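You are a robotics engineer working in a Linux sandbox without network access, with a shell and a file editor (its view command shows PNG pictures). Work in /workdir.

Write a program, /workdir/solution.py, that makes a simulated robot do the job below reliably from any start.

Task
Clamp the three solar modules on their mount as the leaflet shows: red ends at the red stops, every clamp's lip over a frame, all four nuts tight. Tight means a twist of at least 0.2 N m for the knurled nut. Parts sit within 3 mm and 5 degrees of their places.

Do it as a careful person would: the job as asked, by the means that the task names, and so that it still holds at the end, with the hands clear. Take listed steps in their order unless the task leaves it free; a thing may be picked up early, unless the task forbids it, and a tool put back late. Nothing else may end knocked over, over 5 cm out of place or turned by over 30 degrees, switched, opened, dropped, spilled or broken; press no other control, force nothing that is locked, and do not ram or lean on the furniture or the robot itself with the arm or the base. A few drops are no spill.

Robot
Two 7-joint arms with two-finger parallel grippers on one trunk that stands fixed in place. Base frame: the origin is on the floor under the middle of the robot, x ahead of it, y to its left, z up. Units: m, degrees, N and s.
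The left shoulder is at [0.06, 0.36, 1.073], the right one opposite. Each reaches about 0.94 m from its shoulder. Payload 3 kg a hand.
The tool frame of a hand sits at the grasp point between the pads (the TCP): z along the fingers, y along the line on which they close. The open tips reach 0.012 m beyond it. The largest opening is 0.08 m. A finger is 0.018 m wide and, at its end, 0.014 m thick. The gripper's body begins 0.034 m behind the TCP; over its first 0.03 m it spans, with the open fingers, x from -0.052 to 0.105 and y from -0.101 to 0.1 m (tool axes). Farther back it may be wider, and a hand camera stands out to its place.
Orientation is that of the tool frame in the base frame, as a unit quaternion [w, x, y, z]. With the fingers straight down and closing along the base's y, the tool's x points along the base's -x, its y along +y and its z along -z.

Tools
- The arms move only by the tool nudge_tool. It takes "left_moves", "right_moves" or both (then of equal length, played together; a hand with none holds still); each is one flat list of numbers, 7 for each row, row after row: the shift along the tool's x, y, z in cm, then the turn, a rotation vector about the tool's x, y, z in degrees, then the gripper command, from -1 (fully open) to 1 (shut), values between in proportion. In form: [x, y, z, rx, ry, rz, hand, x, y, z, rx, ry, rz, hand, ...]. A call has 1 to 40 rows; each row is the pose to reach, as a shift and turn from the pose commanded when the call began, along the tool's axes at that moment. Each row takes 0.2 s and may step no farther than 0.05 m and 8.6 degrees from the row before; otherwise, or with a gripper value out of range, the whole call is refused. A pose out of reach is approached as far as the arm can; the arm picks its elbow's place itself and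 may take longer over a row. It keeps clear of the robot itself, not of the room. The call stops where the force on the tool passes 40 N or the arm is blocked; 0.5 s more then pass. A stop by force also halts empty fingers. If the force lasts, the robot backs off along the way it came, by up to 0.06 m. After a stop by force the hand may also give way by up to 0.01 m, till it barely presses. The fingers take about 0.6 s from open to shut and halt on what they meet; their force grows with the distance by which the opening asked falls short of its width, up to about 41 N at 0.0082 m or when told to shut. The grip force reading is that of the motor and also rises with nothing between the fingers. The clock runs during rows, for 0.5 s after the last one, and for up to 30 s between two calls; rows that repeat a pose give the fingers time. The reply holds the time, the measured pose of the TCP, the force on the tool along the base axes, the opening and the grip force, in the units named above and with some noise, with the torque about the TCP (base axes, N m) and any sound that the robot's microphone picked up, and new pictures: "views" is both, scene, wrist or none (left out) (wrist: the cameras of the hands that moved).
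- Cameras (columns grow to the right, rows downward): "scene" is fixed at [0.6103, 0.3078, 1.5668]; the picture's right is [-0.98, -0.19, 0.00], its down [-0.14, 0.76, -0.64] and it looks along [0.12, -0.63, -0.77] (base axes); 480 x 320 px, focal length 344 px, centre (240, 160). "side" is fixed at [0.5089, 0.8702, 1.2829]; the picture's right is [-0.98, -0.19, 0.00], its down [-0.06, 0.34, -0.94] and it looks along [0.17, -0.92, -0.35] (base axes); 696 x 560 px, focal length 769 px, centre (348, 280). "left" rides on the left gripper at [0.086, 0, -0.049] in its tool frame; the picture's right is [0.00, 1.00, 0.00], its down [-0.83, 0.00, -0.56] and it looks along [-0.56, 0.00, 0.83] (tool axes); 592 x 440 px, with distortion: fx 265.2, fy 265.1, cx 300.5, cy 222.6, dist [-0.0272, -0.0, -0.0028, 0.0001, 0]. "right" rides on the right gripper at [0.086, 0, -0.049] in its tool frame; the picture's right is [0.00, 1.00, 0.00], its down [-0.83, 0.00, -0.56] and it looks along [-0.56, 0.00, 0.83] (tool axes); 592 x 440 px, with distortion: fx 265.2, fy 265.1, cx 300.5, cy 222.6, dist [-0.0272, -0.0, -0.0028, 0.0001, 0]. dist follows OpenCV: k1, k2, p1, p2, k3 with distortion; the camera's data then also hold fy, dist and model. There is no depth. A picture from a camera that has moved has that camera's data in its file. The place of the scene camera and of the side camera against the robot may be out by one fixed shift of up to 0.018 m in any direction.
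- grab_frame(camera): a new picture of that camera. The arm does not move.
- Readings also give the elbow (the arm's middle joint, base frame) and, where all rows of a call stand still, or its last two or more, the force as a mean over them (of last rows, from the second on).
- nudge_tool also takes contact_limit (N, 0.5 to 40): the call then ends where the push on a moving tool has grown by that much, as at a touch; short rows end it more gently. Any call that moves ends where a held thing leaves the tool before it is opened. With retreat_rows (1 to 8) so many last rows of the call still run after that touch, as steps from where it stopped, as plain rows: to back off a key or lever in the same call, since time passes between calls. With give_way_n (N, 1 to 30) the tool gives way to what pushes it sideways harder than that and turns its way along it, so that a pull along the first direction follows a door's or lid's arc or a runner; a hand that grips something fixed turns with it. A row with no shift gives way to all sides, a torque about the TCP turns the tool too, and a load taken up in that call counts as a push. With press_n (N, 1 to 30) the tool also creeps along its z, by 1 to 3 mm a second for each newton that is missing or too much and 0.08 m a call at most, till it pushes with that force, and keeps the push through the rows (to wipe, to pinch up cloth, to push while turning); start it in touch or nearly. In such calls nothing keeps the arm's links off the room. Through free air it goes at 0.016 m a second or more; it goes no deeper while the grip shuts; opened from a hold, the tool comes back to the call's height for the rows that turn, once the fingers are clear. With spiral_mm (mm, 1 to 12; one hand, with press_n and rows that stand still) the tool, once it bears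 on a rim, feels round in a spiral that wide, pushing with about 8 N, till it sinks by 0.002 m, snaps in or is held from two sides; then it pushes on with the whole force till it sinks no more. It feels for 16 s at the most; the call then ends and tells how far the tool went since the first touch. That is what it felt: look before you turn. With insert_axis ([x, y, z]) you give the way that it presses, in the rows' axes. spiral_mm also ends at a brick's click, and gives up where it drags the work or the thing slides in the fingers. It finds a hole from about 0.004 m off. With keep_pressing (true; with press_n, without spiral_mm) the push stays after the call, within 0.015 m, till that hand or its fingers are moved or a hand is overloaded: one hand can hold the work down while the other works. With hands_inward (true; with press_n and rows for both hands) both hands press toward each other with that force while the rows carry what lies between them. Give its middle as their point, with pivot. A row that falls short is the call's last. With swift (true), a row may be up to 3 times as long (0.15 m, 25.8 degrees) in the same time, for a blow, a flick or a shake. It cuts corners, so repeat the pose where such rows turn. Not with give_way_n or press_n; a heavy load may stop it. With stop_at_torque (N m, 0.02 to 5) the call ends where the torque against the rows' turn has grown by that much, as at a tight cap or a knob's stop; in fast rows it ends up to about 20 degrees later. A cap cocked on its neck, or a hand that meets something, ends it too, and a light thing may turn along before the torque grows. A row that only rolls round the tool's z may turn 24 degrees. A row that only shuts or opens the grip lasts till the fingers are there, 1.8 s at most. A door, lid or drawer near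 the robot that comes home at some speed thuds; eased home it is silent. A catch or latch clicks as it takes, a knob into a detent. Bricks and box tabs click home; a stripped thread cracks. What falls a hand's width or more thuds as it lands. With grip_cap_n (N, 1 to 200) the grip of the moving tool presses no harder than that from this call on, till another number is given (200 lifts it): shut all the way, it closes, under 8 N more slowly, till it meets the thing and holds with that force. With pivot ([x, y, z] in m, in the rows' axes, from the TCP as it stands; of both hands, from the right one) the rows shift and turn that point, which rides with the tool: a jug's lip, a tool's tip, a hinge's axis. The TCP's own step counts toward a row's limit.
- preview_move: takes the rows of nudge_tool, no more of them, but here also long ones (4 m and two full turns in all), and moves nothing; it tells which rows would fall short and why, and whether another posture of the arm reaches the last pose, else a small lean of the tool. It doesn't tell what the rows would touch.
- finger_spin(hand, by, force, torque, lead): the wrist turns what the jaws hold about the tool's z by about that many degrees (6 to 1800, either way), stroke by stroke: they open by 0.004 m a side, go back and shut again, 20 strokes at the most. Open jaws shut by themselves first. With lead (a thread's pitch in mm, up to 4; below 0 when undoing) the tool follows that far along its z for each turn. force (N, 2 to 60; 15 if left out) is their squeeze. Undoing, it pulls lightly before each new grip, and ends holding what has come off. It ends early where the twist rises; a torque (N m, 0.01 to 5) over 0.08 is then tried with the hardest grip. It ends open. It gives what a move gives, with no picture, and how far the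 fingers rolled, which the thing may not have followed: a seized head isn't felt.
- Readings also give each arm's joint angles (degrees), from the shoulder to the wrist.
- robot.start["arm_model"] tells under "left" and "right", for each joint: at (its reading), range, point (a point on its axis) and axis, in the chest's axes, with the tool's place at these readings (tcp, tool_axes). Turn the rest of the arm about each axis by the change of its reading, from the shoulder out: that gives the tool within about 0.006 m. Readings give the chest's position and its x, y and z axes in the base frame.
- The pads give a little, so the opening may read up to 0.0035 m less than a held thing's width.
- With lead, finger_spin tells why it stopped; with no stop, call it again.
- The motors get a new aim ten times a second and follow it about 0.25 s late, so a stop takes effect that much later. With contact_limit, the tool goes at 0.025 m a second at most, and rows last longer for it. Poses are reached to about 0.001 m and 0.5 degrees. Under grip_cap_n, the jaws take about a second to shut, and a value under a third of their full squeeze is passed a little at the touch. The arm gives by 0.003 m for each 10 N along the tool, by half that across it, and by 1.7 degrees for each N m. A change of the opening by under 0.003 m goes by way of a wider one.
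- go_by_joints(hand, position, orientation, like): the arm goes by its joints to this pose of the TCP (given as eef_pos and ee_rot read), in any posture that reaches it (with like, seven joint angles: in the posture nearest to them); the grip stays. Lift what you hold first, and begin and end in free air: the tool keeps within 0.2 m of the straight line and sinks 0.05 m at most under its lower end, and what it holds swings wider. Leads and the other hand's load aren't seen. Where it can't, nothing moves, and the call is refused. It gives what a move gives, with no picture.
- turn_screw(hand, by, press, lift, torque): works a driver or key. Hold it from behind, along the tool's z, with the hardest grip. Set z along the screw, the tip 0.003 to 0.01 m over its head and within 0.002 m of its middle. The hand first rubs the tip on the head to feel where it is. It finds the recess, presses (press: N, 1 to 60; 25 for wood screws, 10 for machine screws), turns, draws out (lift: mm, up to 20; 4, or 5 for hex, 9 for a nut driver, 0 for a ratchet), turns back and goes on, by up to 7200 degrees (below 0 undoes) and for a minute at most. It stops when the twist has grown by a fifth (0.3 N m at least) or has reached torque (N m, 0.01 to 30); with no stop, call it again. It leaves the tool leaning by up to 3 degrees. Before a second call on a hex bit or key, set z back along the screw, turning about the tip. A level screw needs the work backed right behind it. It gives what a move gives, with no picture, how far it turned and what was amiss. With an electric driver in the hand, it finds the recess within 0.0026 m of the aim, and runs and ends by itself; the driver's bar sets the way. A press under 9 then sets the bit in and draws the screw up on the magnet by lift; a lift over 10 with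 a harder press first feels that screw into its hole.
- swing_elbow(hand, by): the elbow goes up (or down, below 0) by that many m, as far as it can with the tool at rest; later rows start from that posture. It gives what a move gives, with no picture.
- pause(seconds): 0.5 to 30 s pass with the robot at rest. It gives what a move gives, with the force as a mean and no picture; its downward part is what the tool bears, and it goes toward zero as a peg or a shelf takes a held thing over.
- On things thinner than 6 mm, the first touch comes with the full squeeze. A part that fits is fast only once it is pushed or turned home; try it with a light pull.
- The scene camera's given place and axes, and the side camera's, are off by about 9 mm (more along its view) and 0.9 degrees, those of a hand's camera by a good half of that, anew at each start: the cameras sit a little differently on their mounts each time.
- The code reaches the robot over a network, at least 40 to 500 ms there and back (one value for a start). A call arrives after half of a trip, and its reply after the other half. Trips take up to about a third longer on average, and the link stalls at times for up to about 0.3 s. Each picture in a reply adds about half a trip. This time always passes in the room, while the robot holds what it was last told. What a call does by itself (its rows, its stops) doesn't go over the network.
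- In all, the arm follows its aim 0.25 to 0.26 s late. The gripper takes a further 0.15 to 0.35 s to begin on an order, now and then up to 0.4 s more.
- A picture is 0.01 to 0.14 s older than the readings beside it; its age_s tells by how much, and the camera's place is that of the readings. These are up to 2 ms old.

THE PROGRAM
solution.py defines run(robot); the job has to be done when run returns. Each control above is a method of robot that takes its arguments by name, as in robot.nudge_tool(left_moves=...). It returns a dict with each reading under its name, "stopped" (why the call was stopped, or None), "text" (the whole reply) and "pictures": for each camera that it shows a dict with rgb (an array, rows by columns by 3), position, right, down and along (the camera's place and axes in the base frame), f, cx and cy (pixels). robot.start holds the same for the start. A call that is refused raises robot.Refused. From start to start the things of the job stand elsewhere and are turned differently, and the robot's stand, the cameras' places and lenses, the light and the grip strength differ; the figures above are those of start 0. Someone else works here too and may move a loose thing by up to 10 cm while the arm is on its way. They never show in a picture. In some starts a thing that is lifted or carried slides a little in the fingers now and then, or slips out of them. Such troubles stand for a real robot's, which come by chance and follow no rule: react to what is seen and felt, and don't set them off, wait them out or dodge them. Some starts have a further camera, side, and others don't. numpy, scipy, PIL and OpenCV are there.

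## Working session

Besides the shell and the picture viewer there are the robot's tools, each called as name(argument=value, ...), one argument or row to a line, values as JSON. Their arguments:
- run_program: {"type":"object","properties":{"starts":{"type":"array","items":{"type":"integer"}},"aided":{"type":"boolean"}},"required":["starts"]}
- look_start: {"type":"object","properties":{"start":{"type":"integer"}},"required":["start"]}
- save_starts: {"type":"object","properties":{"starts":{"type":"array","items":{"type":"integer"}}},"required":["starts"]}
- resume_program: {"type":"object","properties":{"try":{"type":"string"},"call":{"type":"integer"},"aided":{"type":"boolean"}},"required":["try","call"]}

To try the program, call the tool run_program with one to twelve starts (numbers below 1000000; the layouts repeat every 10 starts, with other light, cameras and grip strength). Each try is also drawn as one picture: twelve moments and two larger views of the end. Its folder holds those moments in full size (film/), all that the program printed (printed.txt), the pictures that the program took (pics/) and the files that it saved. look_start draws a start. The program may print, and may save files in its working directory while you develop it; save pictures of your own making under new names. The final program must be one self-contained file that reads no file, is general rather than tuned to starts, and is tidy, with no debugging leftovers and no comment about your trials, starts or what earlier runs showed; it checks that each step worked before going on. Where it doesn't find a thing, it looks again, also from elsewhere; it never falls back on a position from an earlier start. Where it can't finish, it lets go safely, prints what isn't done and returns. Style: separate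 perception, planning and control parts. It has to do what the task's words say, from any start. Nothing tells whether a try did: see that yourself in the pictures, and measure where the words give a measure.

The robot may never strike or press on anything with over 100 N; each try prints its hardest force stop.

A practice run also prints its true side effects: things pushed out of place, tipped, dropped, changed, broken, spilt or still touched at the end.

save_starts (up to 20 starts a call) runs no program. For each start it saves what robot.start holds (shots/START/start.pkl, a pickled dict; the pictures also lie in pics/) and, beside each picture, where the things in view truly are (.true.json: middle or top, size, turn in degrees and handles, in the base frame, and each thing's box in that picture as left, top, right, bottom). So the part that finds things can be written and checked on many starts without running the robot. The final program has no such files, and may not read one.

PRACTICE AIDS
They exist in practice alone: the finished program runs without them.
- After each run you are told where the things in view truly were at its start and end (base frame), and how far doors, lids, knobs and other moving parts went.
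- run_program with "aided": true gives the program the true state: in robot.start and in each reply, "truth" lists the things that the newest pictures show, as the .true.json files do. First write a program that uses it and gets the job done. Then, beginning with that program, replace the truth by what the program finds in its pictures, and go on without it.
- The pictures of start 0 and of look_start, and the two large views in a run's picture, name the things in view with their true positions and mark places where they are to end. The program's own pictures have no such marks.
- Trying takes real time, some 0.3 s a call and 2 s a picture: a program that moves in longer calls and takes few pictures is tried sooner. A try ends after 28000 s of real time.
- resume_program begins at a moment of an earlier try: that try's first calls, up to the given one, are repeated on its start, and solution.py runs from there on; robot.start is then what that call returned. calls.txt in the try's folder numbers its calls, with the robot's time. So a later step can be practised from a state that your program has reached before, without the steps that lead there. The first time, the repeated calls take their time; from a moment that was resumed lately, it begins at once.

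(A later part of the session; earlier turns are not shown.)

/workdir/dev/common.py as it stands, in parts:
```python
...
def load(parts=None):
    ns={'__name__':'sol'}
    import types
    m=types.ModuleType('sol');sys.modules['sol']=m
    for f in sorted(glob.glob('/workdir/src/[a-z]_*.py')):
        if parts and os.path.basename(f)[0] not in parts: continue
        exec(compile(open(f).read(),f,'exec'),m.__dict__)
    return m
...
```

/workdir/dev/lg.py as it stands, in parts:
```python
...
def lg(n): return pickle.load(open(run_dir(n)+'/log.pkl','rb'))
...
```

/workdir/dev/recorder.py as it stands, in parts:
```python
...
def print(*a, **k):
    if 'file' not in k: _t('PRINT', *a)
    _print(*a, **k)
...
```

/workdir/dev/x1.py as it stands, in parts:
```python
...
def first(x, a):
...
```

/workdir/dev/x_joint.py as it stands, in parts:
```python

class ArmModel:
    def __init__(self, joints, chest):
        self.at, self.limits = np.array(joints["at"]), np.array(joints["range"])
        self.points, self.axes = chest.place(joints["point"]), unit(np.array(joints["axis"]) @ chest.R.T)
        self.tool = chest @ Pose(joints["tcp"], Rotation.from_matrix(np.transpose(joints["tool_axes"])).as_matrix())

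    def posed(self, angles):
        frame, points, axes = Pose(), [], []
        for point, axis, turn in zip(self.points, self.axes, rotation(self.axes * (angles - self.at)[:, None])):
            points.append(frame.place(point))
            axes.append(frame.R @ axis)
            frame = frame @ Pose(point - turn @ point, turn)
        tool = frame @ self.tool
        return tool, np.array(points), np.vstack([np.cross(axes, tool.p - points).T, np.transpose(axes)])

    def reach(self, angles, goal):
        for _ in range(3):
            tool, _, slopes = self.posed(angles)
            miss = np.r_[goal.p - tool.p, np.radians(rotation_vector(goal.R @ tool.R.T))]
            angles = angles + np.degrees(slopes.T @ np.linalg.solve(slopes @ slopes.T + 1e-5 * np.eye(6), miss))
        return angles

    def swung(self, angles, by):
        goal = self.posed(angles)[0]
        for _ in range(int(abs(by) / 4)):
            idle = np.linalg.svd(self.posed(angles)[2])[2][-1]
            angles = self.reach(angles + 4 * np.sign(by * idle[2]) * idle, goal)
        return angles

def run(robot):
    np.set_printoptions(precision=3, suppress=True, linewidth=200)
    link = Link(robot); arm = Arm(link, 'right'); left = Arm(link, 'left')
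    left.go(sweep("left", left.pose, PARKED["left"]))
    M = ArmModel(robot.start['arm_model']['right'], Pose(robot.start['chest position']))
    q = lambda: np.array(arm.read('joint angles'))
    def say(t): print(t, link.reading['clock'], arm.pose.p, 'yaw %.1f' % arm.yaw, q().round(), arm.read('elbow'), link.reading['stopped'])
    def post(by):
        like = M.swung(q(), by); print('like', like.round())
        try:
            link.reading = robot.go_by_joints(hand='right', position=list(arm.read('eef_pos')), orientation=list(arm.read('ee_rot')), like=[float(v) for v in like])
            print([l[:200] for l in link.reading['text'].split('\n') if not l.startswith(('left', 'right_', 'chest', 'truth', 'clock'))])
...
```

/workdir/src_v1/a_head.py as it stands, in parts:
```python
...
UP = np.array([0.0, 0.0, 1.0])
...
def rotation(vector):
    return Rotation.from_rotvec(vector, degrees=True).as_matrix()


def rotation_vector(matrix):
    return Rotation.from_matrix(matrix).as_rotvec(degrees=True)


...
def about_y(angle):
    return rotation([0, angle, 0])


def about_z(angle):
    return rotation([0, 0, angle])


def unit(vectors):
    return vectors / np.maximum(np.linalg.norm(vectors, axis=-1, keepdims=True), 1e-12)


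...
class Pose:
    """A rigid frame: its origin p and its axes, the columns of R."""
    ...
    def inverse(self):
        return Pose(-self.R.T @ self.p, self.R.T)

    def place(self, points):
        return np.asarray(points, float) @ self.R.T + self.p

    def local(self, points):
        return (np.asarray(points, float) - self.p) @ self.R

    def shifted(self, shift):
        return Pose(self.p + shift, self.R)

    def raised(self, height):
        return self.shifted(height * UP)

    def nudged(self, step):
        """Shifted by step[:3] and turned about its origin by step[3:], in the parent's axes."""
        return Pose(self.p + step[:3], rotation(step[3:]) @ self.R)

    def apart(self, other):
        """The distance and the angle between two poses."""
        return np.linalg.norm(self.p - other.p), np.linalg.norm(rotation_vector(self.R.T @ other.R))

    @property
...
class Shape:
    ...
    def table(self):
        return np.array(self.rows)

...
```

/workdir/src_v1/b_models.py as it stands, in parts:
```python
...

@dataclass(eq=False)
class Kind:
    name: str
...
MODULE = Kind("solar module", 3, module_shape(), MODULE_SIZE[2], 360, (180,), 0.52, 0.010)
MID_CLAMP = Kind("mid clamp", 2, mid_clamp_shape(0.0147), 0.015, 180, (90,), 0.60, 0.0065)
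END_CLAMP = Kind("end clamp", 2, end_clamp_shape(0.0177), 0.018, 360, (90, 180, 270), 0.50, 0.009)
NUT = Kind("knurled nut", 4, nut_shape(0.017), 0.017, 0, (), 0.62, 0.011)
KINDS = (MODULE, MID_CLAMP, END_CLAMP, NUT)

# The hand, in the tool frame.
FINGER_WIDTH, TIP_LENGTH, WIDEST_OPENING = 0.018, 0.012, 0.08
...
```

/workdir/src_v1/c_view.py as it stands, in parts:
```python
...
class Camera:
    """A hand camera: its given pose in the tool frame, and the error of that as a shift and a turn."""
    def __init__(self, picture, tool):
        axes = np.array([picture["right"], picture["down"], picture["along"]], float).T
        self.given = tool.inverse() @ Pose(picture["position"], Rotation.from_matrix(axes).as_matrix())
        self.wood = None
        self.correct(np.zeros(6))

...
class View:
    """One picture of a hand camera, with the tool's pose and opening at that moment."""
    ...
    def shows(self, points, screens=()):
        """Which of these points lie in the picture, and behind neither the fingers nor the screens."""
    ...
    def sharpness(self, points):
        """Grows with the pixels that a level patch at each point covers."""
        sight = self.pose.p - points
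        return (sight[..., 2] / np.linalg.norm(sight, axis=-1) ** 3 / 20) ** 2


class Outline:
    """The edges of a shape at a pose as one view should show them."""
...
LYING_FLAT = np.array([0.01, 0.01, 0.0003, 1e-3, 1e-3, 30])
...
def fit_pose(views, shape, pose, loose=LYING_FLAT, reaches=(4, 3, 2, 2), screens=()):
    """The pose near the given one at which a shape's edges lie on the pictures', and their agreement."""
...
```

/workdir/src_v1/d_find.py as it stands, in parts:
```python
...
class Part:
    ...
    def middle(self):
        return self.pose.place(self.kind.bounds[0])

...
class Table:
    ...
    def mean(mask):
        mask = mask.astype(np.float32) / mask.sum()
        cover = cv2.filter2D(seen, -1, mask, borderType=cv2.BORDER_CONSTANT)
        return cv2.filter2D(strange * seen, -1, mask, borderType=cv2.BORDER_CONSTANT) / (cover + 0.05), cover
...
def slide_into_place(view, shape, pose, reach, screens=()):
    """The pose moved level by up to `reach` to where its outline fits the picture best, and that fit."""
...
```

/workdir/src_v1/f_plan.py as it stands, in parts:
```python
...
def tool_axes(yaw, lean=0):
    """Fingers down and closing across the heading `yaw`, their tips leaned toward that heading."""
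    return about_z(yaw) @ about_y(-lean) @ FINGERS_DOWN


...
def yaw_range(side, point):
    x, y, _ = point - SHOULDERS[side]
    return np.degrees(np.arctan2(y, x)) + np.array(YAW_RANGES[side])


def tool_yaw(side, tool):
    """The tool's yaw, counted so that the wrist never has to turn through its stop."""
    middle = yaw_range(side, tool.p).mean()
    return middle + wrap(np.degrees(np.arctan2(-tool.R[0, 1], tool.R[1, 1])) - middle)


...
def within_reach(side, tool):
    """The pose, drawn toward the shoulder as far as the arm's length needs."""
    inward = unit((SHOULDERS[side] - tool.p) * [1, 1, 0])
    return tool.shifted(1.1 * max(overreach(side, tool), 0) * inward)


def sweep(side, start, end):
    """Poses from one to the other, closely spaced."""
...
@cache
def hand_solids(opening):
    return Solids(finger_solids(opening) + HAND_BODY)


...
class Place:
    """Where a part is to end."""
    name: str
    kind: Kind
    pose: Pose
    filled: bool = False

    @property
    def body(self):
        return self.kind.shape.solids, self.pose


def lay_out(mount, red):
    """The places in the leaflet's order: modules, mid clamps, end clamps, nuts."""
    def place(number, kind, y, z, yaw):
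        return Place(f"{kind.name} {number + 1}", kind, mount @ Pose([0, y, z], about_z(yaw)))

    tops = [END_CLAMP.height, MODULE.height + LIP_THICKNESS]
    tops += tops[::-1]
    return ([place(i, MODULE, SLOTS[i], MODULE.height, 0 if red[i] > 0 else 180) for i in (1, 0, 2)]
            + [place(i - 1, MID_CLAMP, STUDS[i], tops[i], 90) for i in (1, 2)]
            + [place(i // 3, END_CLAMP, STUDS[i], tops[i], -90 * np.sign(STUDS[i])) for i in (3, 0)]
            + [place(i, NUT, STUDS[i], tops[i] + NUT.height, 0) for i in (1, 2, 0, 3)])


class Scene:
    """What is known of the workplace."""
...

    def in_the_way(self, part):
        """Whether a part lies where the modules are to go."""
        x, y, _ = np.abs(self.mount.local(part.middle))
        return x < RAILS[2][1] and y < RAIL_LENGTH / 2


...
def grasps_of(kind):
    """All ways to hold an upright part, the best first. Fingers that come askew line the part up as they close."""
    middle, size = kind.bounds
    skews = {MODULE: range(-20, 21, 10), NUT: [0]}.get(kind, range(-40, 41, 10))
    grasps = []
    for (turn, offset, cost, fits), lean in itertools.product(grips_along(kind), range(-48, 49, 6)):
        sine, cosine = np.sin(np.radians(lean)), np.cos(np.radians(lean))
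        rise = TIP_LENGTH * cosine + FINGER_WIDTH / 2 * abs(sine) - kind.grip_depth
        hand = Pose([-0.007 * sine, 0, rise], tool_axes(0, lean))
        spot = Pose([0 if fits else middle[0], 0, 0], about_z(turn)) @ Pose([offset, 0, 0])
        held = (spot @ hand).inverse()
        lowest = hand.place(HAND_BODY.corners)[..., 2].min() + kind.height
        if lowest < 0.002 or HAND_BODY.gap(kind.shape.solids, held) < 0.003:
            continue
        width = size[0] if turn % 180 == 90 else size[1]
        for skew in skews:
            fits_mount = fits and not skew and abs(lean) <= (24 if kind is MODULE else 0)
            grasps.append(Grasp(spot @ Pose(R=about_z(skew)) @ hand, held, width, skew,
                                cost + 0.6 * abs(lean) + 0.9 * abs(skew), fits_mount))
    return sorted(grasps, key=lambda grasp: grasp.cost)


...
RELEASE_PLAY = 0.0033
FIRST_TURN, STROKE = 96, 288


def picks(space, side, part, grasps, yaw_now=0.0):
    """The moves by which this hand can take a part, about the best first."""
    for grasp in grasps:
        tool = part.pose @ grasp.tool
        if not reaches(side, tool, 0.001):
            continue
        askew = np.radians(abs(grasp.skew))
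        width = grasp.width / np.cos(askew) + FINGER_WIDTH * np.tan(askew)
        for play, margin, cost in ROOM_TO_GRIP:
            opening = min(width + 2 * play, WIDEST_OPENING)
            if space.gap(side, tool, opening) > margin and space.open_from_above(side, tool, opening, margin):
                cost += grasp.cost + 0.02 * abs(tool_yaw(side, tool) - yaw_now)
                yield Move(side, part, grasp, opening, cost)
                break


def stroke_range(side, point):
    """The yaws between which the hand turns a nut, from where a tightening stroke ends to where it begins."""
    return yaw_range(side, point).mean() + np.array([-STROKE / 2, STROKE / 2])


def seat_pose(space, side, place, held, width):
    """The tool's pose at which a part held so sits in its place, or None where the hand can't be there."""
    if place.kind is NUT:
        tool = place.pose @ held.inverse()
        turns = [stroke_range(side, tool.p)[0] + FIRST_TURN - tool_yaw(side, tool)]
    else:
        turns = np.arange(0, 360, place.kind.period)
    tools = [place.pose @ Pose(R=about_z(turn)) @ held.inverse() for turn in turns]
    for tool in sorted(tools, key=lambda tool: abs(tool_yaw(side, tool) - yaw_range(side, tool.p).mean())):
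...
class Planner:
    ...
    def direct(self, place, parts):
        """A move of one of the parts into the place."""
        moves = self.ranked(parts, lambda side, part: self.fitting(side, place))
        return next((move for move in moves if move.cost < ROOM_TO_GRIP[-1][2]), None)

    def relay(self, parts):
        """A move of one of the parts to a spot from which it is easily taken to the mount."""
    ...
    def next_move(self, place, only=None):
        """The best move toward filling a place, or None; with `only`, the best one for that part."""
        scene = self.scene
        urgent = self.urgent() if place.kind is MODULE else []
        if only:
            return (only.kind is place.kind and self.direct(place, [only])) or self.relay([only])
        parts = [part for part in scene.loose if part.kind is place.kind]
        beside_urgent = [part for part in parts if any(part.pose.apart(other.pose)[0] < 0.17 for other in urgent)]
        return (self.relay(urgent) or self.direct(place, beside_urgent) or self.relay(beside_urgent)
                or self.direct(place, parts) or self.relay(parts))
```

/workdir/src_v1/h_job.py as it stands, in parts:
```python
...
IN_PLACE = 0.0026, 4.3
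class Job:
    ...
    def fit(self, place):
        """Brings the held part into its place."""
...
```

```bash
cd /workdir; python - <<'E'
import re
def sub(f, old, new, count=1):
    s=open(f).read()
    assert old in s, (f, old)
    open(f,'w').write(s.replace(old,new,count))

# ---------- geometry
sub('src/a_head.py','''def unit(vectors):''','''def tidied(matrix):
    """The rotation nearest to a matrix of rounded numbers."""
    return Rotation.from_matrix(matrix).as_matrix()


def unit(vectors):''')
sub('src/a_head.py','''    def apart(self, other):
        """The distance and the angle between two poses."""
        return np.linalg.norm(self.p - other.p), np.linalg.norm(rotation_vector(self.R.T @ other.R))
''','''    def step_to(self, other):
        """The step by which `nudged` leads to another pose."""
        return np.r_[other.p - self.p, rotation_vector(other.R @ self.R.T)]

    def near(self, other, distance, angle):
        step = self.step_to(other)
        return np.linalg.norm(step[:3]) < distance and np.linalg.norm(step[3:]) < angle
''')
sub('src/c_view.py','''Pose(picture["position"], Rotation.from_matrix(axes).as_matrix())''','''Pose(picture["position"], tidied(axes))''')
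sub('src/b_models.py','''KINDS = (MODULE, MID_CLAMP, END_CLAMP, NUT)\n''','')
E
cat > src/e_check.py <<'E'


def in_plain_sight(view, part, screens):
    outline = Outline(view, part.kind.shape, part.pose, screens)
    return outline.share > 0.7 and view.sharpness(part.pose.p) > 0.05


def best_fit(views, kind, starts, loose, screens=()):
    return Part(kind, *max((fit_pose(views, kind.shape, pose, loose, screens=screens) for pose in starts),
                           key=lambda fit: fit[1]))


def found_again(view, part, screens):
    """A known part as a closer picture shows it, or None where it isn't there."""
    starts = [slide_into_place(view, part.kind.shape, part.pose @ Pose(R=about_z(turn)), reach, screens)[0]
              for reach, turn in ((0.004, 0), (0.012, -2), (0.012, 2))]
    again = best_fit([view], part.kind, starts, LYING_FLAT, screens)
    return again if again.score > part.kind.good_fit - 0.05 else None


IN_FINGERS = np.array([0.003, 0.0005, 0.0015, 0.5, 4, 0.5])
GRAZING_SIGHT = 0.25


def held_part(view, load):
    """A held part, posed in the tool frame: as before, unless the picture shows that it has slid along the pads."""
    view = copy.copy(view)
    view.tool, kind = Pose(), load.kind
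    if unit(view.pose.p) @ load.pose.R[:, 2] < GRAZING_SIGHT:
        return load
    slid = []
    for sag, turn in itertools.product((0, 0.003), (0, -5, 5, -11, 11, -18, 18) if kind is MODULE else (0, -5, 5)):
        start = Pose([0, 0, sag], about_y(turn)) @ load.pose
        pose, score = slide_into_place(view, kind.shape, start, 0.009)
        slid.append((score, start.shifted((pose.p - start.p) * [1, 0, 0])))
    starts = [pose for _, pose in sorted(slid, key=lambda start: -start[0])[:4]]
    stayed, moved = (best_fit([view], kind, poses, IN_FINGERS) for poses in ([load.pose], starts))
    seen = moved if moved.score > stayed.score + 0.08 else stayed
    return seen if seen.credible and not seen.pose.near(load.pose, 0.0015, 1.7) else load


BETWEEN_BLOCKS = np.array([0.003, 0.003, 0.002, 3, 3, 3])
ON_STUD = np.array([0.0006, 0.0006, 0.003, 1, 1, 6])
ON_THREAD = np.array([0.0002, 0.0002, 0.003, 0.01, 0.01, 0.01])
FAINT_FIT = 0.3


def placed_part(views, kind, goal, screens):
    """The part that lies in its place on the mount, or has caught on the way there; None where none shows."""
    loose = {MODULE: BETWEEN_BLOCKS, NUT: ON_THREAD}.get(kind, ON_STUD)
    home = best_fit(views, kind, [goal], loose, screens)
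    caught = best_fit(views, kind, [goal.raised(height) for height in (0.003, 0.006, 0.009, 0.012)], loose, screens)
    part = caught if caught.credible and caught.score > home.score + 0.08 else home
    return part if part.score > FAINT_FIT else None
E
python - <<'E'
def sub(f, old, new, count=1):
    s=open(f).read()
    assert old in s, (f, old)
    open(f,'w').write(s.replace(old,new,count))
F='/workdir/src/f_plan.py'
sub(F,'''@cache
def hand_solids''','''class ArmModel:
    """The joints of one arm."""

    def __init__(self, joints, chest):
        self.at = np.array(joints["at"])
        self.points, self.axes = chest.place(joints["point"]), unit(np.array(joints["axis"]) @ chest.R.T)
        self.tool = chest @ Pose(joints["tcp"], tidied(np.transpose(joints["tool_axes"])))
        self.limits = np.array(joints["range"], float) + [4, -4]
        self.limits[[2, 4]] = -80, 80  # upper arm and forearm are not to wind up

    def posed(self, angles):
        """The tool's pose, the elbow's place, and how the tool moves for a radian of each joint."""
        frame, points, axes = Pose(), [], []
        for point, axis, turn in zip(self.points, self.axes, rotation(self.axes * (angles - self.at)[:, None])):
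            points.append(frame.place(point))
            axes.append(frame.R @ axis)
            frame = frame @ Pose(point - turn @ point, turn)
        tool = frame @ self.tool
        return tool, points[3], np.vstack([np.cross(axes, tool.p - points).T, np.transpose(axes)])

    def reach(self, angles, goal):
        """The posture that takes the tool to a nearby pose with the least turning, as the robot chooses it."""
        for _ in range(3):
            tool, _, slopes = self.posed(angles)
            miss = tool.step_to(goal) * np.repeat([1, np.radians(1)], 3)
            angles = angles + np.degrees(slopes.T @ np.linalg.solve(slopes @ slopes.T + 1e-4 * np.eye(6), miss))
        return angles

    def swings(self, angles, sign):
        """Postures, 12 degrees apart, that swing the elbow to one side while the tool stays where it is."""
        goal, way = self.posed(angles)[0], sign * np.eye(7)[2]
        while True:
            for _ in range(3):
                idle = np.linalg.svd(self.posed(angles)[2])[2][-1]
                way = idle * np.sign(idle @ way)
                angles = self.reach(angles + 4 * way, goal)
            yield angles

    def to_limits(self, angles):
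        return min((angles - self.limits[:, 0]).min(), (self.limits[:, 1] - angles).min())


ELBOW_ROOM, LEAST_ELBOW_ROOM = 0.175, 0.135


def elbow_room(table, elbow):
    """How far the elbow stays from the door frame that stands out of the right wall, beside the robot."""
    x, y, _ = table.frame.local(elbow)
    return np.hypot(max(x - (table.near - 0.255), 0), max(y - (table.right + 0.11), 0))


def ease_along(table, model, angles, path):
    """How well elbow and joints keep their bounds along a path (in mm and degrees), and the elbow's least room."""
    room, turn = np.inf, np.inf
    for pose in path:
        angles = model.reach(angles, pose)
        room, turn = min(room, elbow_room(table, model.posed(angles)[1])), min(turn, model.to_limits(angles))
    return min(1000 * (room - ELBOW_ROOM), turn), room


def postures_before(table, model, angles, path):
    """The postures to go through, with the tool at rest, so that the arm can take a path. None where it can't."""
    (ease, room), postures = ease_along(table, model, angles, path), []
    if ease < 0:
        ways = [list(itertools.islice(model.swings(angles, sign), 10)) for sign in (-1, 1)]
        for count, way in itertools.product(range(1, 11), ways):
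            swung = ease_along(table, model, way[count - 1], path)
            if swung[0] > ease + 2:
                (ease, room), postures = swung, way[1 - count % 2:count:2]
            if ease > 10:
                break
    return postures if room > LEAST_ELBOW_ROOM else None


@cache
def hand_solids''')
sub(F,'''    filled: bool = False

    @property
    def body(self):
        return self.kind.shape.solids, self.pose
''','''    filled: bool = False
    tight: bool = False

    @property
    def body(self):
        return self.kind.shape.solids, self.pose

    @property
    def done(self):
        return self.filled and (self.tight or self.kind is not NUT)

    def fault(self, part):
        """What is wrong with the part that is seen here, or None."""
        if part is None:
            return "is not to be seen in its place"
        step = self.pose.step_to(part.pose)
        shift, turn = np.linalg.norm(step[:3]), np.linalg.norm(step[3:])
        if shift > IN_PLACE[0] or turn > IN_PLACE[1] or (self.kind is MODULE and step[2] > 0.0018):
            return f"lies {1000 * shift:.0f} mm and {turn:.0f} degrees off its place"
        return None
''')
sub(F,'''@dataclass(eq=False)
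class Place:''','''IN_PLACE = 0.0028, 4.7


@dataclass(eq=False)
class Place:''')
sub(F,'''    def in_the_way(self, part):''','''    def on_the_mount(self, part):
        return part.pose.p[2] - part.kind.height > self.mount.p[2] - 0.01

    def in_the_way(self, part):''')
sub(F,'''        spot = Pose([0 if fits else middle[0], 0, 0], about_z(turn)) @ Pose([offset, 0, 0])''',
'''        aside = -middle[0] if fits else middle[0]  # on the mount, the fingers keep away from an end clamp's lip
        spot = Pose([aside, 0, 0], about_z(turn)) @ Pose([offset, 0, 0])''')
sub(F,'''fits and not skew and abs(lean) <= (24 if kind is MODULE else 0)''','''fits and not skew and (-24 <= lean <= 12 if kind is MODULE else lean == 0)''')
sub(F,'''FIRST_TURN, STROKE = 96, 288
''','')
sub(F,'''def stroke_range(side, point):
    """The yaws between which the hand turns a nut, from where a tightening stroke ends to where it begins."""
    return yaw_range(side, point).mean() + np.array([-STROKE / 2, STROKE / 2])


def seat_pose(space, side, place, held, width):
    """The tool's pose at which a part held so sits in its place, or None where the hand can't be there."""
    if place.kind is NUT:
        tool = place.pose @ held.inverse()
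        turns = [stroke_range(side, tool.p)[0] + FIRST_TURN - tool_yaw(side, tool)]
    else:
        turns = np.arange(0, 360, place.kind.period)
''','''FIRST_TURN, STROKE = 96, 288
NUT_DRAG = 1.5  # how far its nut turns a mid clamp along; the clamp is set that far the other way


def stroke_range(side, point):
    """The yaws between which the hand turns a nut, from where a tightening stroke ends to where it begins."""
    return yaw_range(side, point).mean() + np.array([-STROKE / 2, STROKE / 2])


def round_nut(place, yaw):
    """The tool's pose with the fingers beside a nut, anywhere on its thread."""
    return Pose(place.pose.p + (TIP_LENGTH - NUT.grip_depth) * UP, tool_axes(yaw))


def stroke_path(side, place):
    return sweep(side, *(round_nut(place, yaw) for yaw in stroke_range(side, place.pose.p)))


def seat_pose(space, side, place, held, width):
    """The tool's pose at which a part held so sits in its place, or None where the hand can't be there."""
    if place.kind is NUT:
        tool = place.pose @ held.inverse()
        turns = [stroke_range(side, tool.p)[0] + FIRST_TURN - tool_yaw(side, tool)]
    else:
        turns = np.arange(0, 360, place.kind.period) + NUT_DRAG * (place.kind is MID_CLAMP)
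''')
sub(F,'''        beside_urgent = [part for part in parts if any(part.pose.apart(other.pose)[0] < 0.17 for other in urgent)]
        return (self.relay(urgent) or self.direct(place, beside_urgent) or self.relay(beside_urgent)
                or self.direct(place, parts) or self.relay(parts))''','''        misplaced = [part for part in scene.loose if scene.on_the_mount(part)]
        beside_urgent = [part for part in parts
                         if any(np.linalg.norm(part.pose.p - other.pose.p) < 0.17 for other in urgent)]
        return (self.relay(misplaced + urgent) or self.direct(place, beside_urgent) or self.relay(beside_urgent)
                or self.direct(place, parts) or self.relay(parts))''')
sub(F,'''        if only:
            return (only.kind is place.kind and self.direct(place, [only])) or self.relay([only])
''','''        if only:
            wanted = only.kind is place.kind and not scene.on_the_mount(only)
            return (wanted and self.direct(place, [only])) or self.relay([only])
''')
E
cat > src/g_arm.py <<'E'


# ============================================================================
# Control
# ============================================================================

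class Setback(Exception):
    """A step has not worked."""


class Link:
    """The robot and its newest reading."""

    def __init__(self, robot):
        self.robot, self.reading = robot, robot.start

    def call(self, control, **arguments):
        """Runs a control; gives the reason for which it was stopped, or None."""
        try:
            self.reading = getattr(self.robot, control)(**arguments)
        except self.robot.Refused as refusal:
            raise Setback(f"the robot refused a move: {refusal}") from refusal
        return self.reading["stopped"]


def floats(values):
    return [float(value) for value in np.ravel(values)]


def grip_for(opening):
    return float(np.clip(1 - 2 * opening / WIDEST_OPENING, -1, 1))


SHUT = 1.0
MOST_ROWS, ROW_TURN, ROW_ROLL = 40, 7.5, 24
LIGHT_TOUCH = 6


class Arm:
    """One arm with its gripper and camera.

    `aim` is the pose last commanded, from which rows count. `load` is the part it holds, posed in the tool frame.
    """

    def __init__(self, link, side):
        self.link, self.side = link, side
        start = link.reading
        chest = Pose(start["chest position"], tidied(np.transpose(start["chest axes"])))
        self.model = ArmModel(start["arm_model"][side], chest)
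        self.camera = Camera(start["pictures"][side], self.pose)
        self.aim, self.grip = self.pose, grip_for(self.opening)
        self.load, self.load_width = None, 0.0

    def read(self, name):
        return self.link.reading[f"{self.side}_{name}"]

    @property
    def pose(self):
        return Pose(self.read("eef_pos"), Rotation.from_quat(np.roll(self.read("ee_rot"), -1)).as_matrix())

    @property
    def opening(self):
        return self.read("opening")

    @property
    def joints(self):
        return np.array(self.read("joint angles"), float)

    @property
    def yaw(self):
        return tool_yaw(self.side, self.aim)

    def note_arrival(self, aim):
        """Takes over the commanded pose, where it is known; a load that was lost on the way is a setback."""
        known = aim is not None and aim.near(self.pose, 0.003, 2)
        self.aim = aim.nudged(0.15 * aim.step_to(self.pose)) if known else self.pose
        if self.load and self.opening < 0.4 * self.load_width:
            name, self.load = self.load.kind.name, None
            raise Setback(f"the {name} slipped out of the fingers")

    def row(self, shift=(0, 0, 0), turn=(0, 0, 0)):
        return [*(100 * np.asarray(shift)), *turn, self.grip]

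    def roll_rows(self, start, end, step=ROW_ROLL):
        count = max(int(np.ceil(abs(end - start) / step - 1e-9)), 1)
        return [self.row(turn=(0, 0, angle)) for angle in np.linspace(start, end, count + 1)[1:]]

    def play(self, rows, **options):
        """Runs rows; gives the reason for which they were stopped, or None."""
        stopped = self.link.call("nudge_tool", **{f"{self.side}_moves": floats(rows)}, **options)
        last = np.array(rows[-1])
        self.note_arrival(None if stopped or "press_n" in options else self.aim @ Pose(last[:3] / 100, rotation(last[3:6])))
        return stopped

    def follow(self, poses, step=0.035, **options):
        """Goes through the poses and comes to rest; gives the reason for which it was stopped, or None."""
        poses = list(poses)
        while poses:
            origin, last, rows = self.aim.inverse(), np.zeros(6), []
            while poses and len(rows) < MOST_ROWS - 2:
                way = Pose().step_to(origin @ poses[0]) - last
                if rows and np.linalg.norm((last + way)[3:]) > 165:
                    break
                count = int(max(np.linalg.norm(way[:3]) / step, np.linalg.norm(way[3:]) / ROW_TURN)) + 1
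                last = last + way / count
                rows.append(self.row(last[:3], last[3:]))
                if count == 1:
                    poses.pop(0)
            stopped = self.play(rows + 2 * rows[-1:], **options)
            if stopped:
                return stopped
        return None

    def go(self, poses):
        stopped = self.follow(poses)
        if stopped:
            raise Setback(f"the {self.side} arm was {stopped}")

    def feel_to(self, pose, step=0.005):
        """Goes slowly, no farther than to a touch; tells whether there was one."""
        return bool(self.follow([pose], step, contact_limit=LIGHT_TOUCH))

    def rise(self, height):
        """Lifts the hand straight up, gently at first."""
        if height > 0.002:
            self.go([within_reach(self.side, self.aim.raised(height * share)) for share in (0.06, 0.2, 0.4, 0.7, 1)])

    def take_posture(self, angles):
        quaternion = np.roll(Rotation.from_matrix(self.aim.R).as_quat(), 1)
        stopped = self.link.call("go_by_joints", hand=self.side, position=floats(self.aim.p),
                                 orientation=floats(quaternion), like=floats(angles))
        self.note_arrival(None)
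        if stopped:
            raise Setback(f"the {self.side} arm was {stopped}")

    def look(self):
        self.play([self.row()], views="wrist")
        return View(self.link.reading["pictures"][self.side], self.camera, self.pose, self.opening)

    def set_grip(self, grip):
        self.grip = grip
        self.play(3 * [self.row()])

    def let_go(self):
        self.load = None
        self.set_grip(grip_for(self.load_width + 2 * RELEASE_PLAY))

    def wiggle_down(self):
        """Presses lightly and feels round for the way in."""
        self.play(2 * [self.row()], press_n=5, spiral_mm=3, insert_axis=floats(-self.pose.R[2]))


def lower_into_seat(arm, seat, snug, most):
    """Lowers a held part until it rests, feeling round while it is over `snug` short of its seat.

    Tells whether it came within `most` of the seat; a part that has slid in the fingers rests that much earlier.
    """
    arm.feel_to(seat.raised(-0.002), step=0.003)
    for _ in range(2):
        if arm.pose.p[2] - seat.p[2] > snug:
            arm.wiggle_down()
    return abs(arm.pose.p[2] - seat.p[2]) <= most


THREAD_LEAD = 0.001
THREAD_LENGTH = 0.0062  # a nut set on its stud stands this far over its seat
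AROUND_NUT, ON_NUT = 0.033, 0.022
SEATED_TWIST, TIGHT_TWIST, SAFE_TWIST = 0.1, 0.22, 0.3
FIRM_STROKE = 200


def start_nut(arm, place):
    """Turns a nut that rests on its stud until the thread takes."""
    axis = Pose(place.pose.p)
    start = axis.inverse() @ arm.aim
    arm.follow([axis @ Pose(R=about_z(-turn)) @ start for turn in np.linspace(0, FIRST_TURN, 15)[1:]],
               stop_at_torque=SEATED_TWIST)


def stroke(arm, place, grip, turn, step, twist):
    """Takes a new grip on a nut and turns it; tells whether the twist grew to the given one."""
    arm.grip = grip_for(AROUND_NUT)
    arm.go([arm.aim, round_nut(place, arm.yaw)])
    back = stroke_range(arm.side, place.pose.p)[0] + turn - arm.yaw
    rows = arm.roll_rows(0, -back)
    arm.grip = grip
    rows += 3 * [arm.row(turn=(0, 0, -back))] + arm.roll_rows(-back, turn - back, step)
    stopped = arm.play(rows, stop_at_torque=twist)
    if stopped and "torque" not in stopped:
        raise Setback(f"the {arm.side} arm was {stopped}")
    return bool(stopped)


def run_nut_down(arm, place):
    """Spins the nut lightly until it meets the clamp or has had more turns than that takes."""
    for _ in range(int(THREAD_LENGTH / THREAD_LEAD * 360 / STROKE) + 2):
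        if stroke(arm, place, grip_for(ON_NUT), STROKE, ROW_ROLL, SEATED_TWIST):
            return


def tighten_nut(arm, place):
    """Twists the nut with the full grip, and on as far as the pads hold; tells whether the wrist felt it tight."""
    def reaches_twist(twist, strokes):
        return any(stroke(arm, place, SHUT, FIRM_STROKE, 8, twist) for _ in range(strokes))

    return reaches_twist(TIGHT_TWIST, 8) and (reaches_twist(SAFE_TWIST, 3) or reaches_twist(TIGHT_TWIST, 2))
E
cd dev; python - <<'E'
from lg import *
import collections
c=collections.Counter()
import re
for d in sorted(glob.glob('../runs/015_start10[0-9]')):
    for kw,rep in lg(d)['log']:
        if rep.get('stopped'): c[re.sub(r'[\d.]+','#',rep['stopped'])]+=1
for k,v in c.most_common(): print(v,k)
E
```

```text
60 stopped in row # (right hand): the force on the tool changed by as much as was asked; the commanded pose now lies on the row's line, as far along as the tool got
28 stopped in row # (right hand): the torque grew by the amount asked; the commanded pose is now the measured one
11 stopped in row # (right hand): it sank and bears again, or is held from two sides; the commanded pose is now the measured one
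7 stopped in row # (right hand): the arm was blocked (forearm on something outside); the commanded pose is now the measured one
3 stopped in row # (right hand): the held thing left the tool; the commanded pose is now the measured one
2 stopped in row # (left hand): the force on the tool changed by as much as was asked; the commanded pose now lies on the row's line, as far along as the tool got
1 stopped in row # (left hand): the held thing left the tool; the commanded pose is now the measured one
1 stopped in row # (right hand): the arm was blocked; the commanded pose is now the measured one
```

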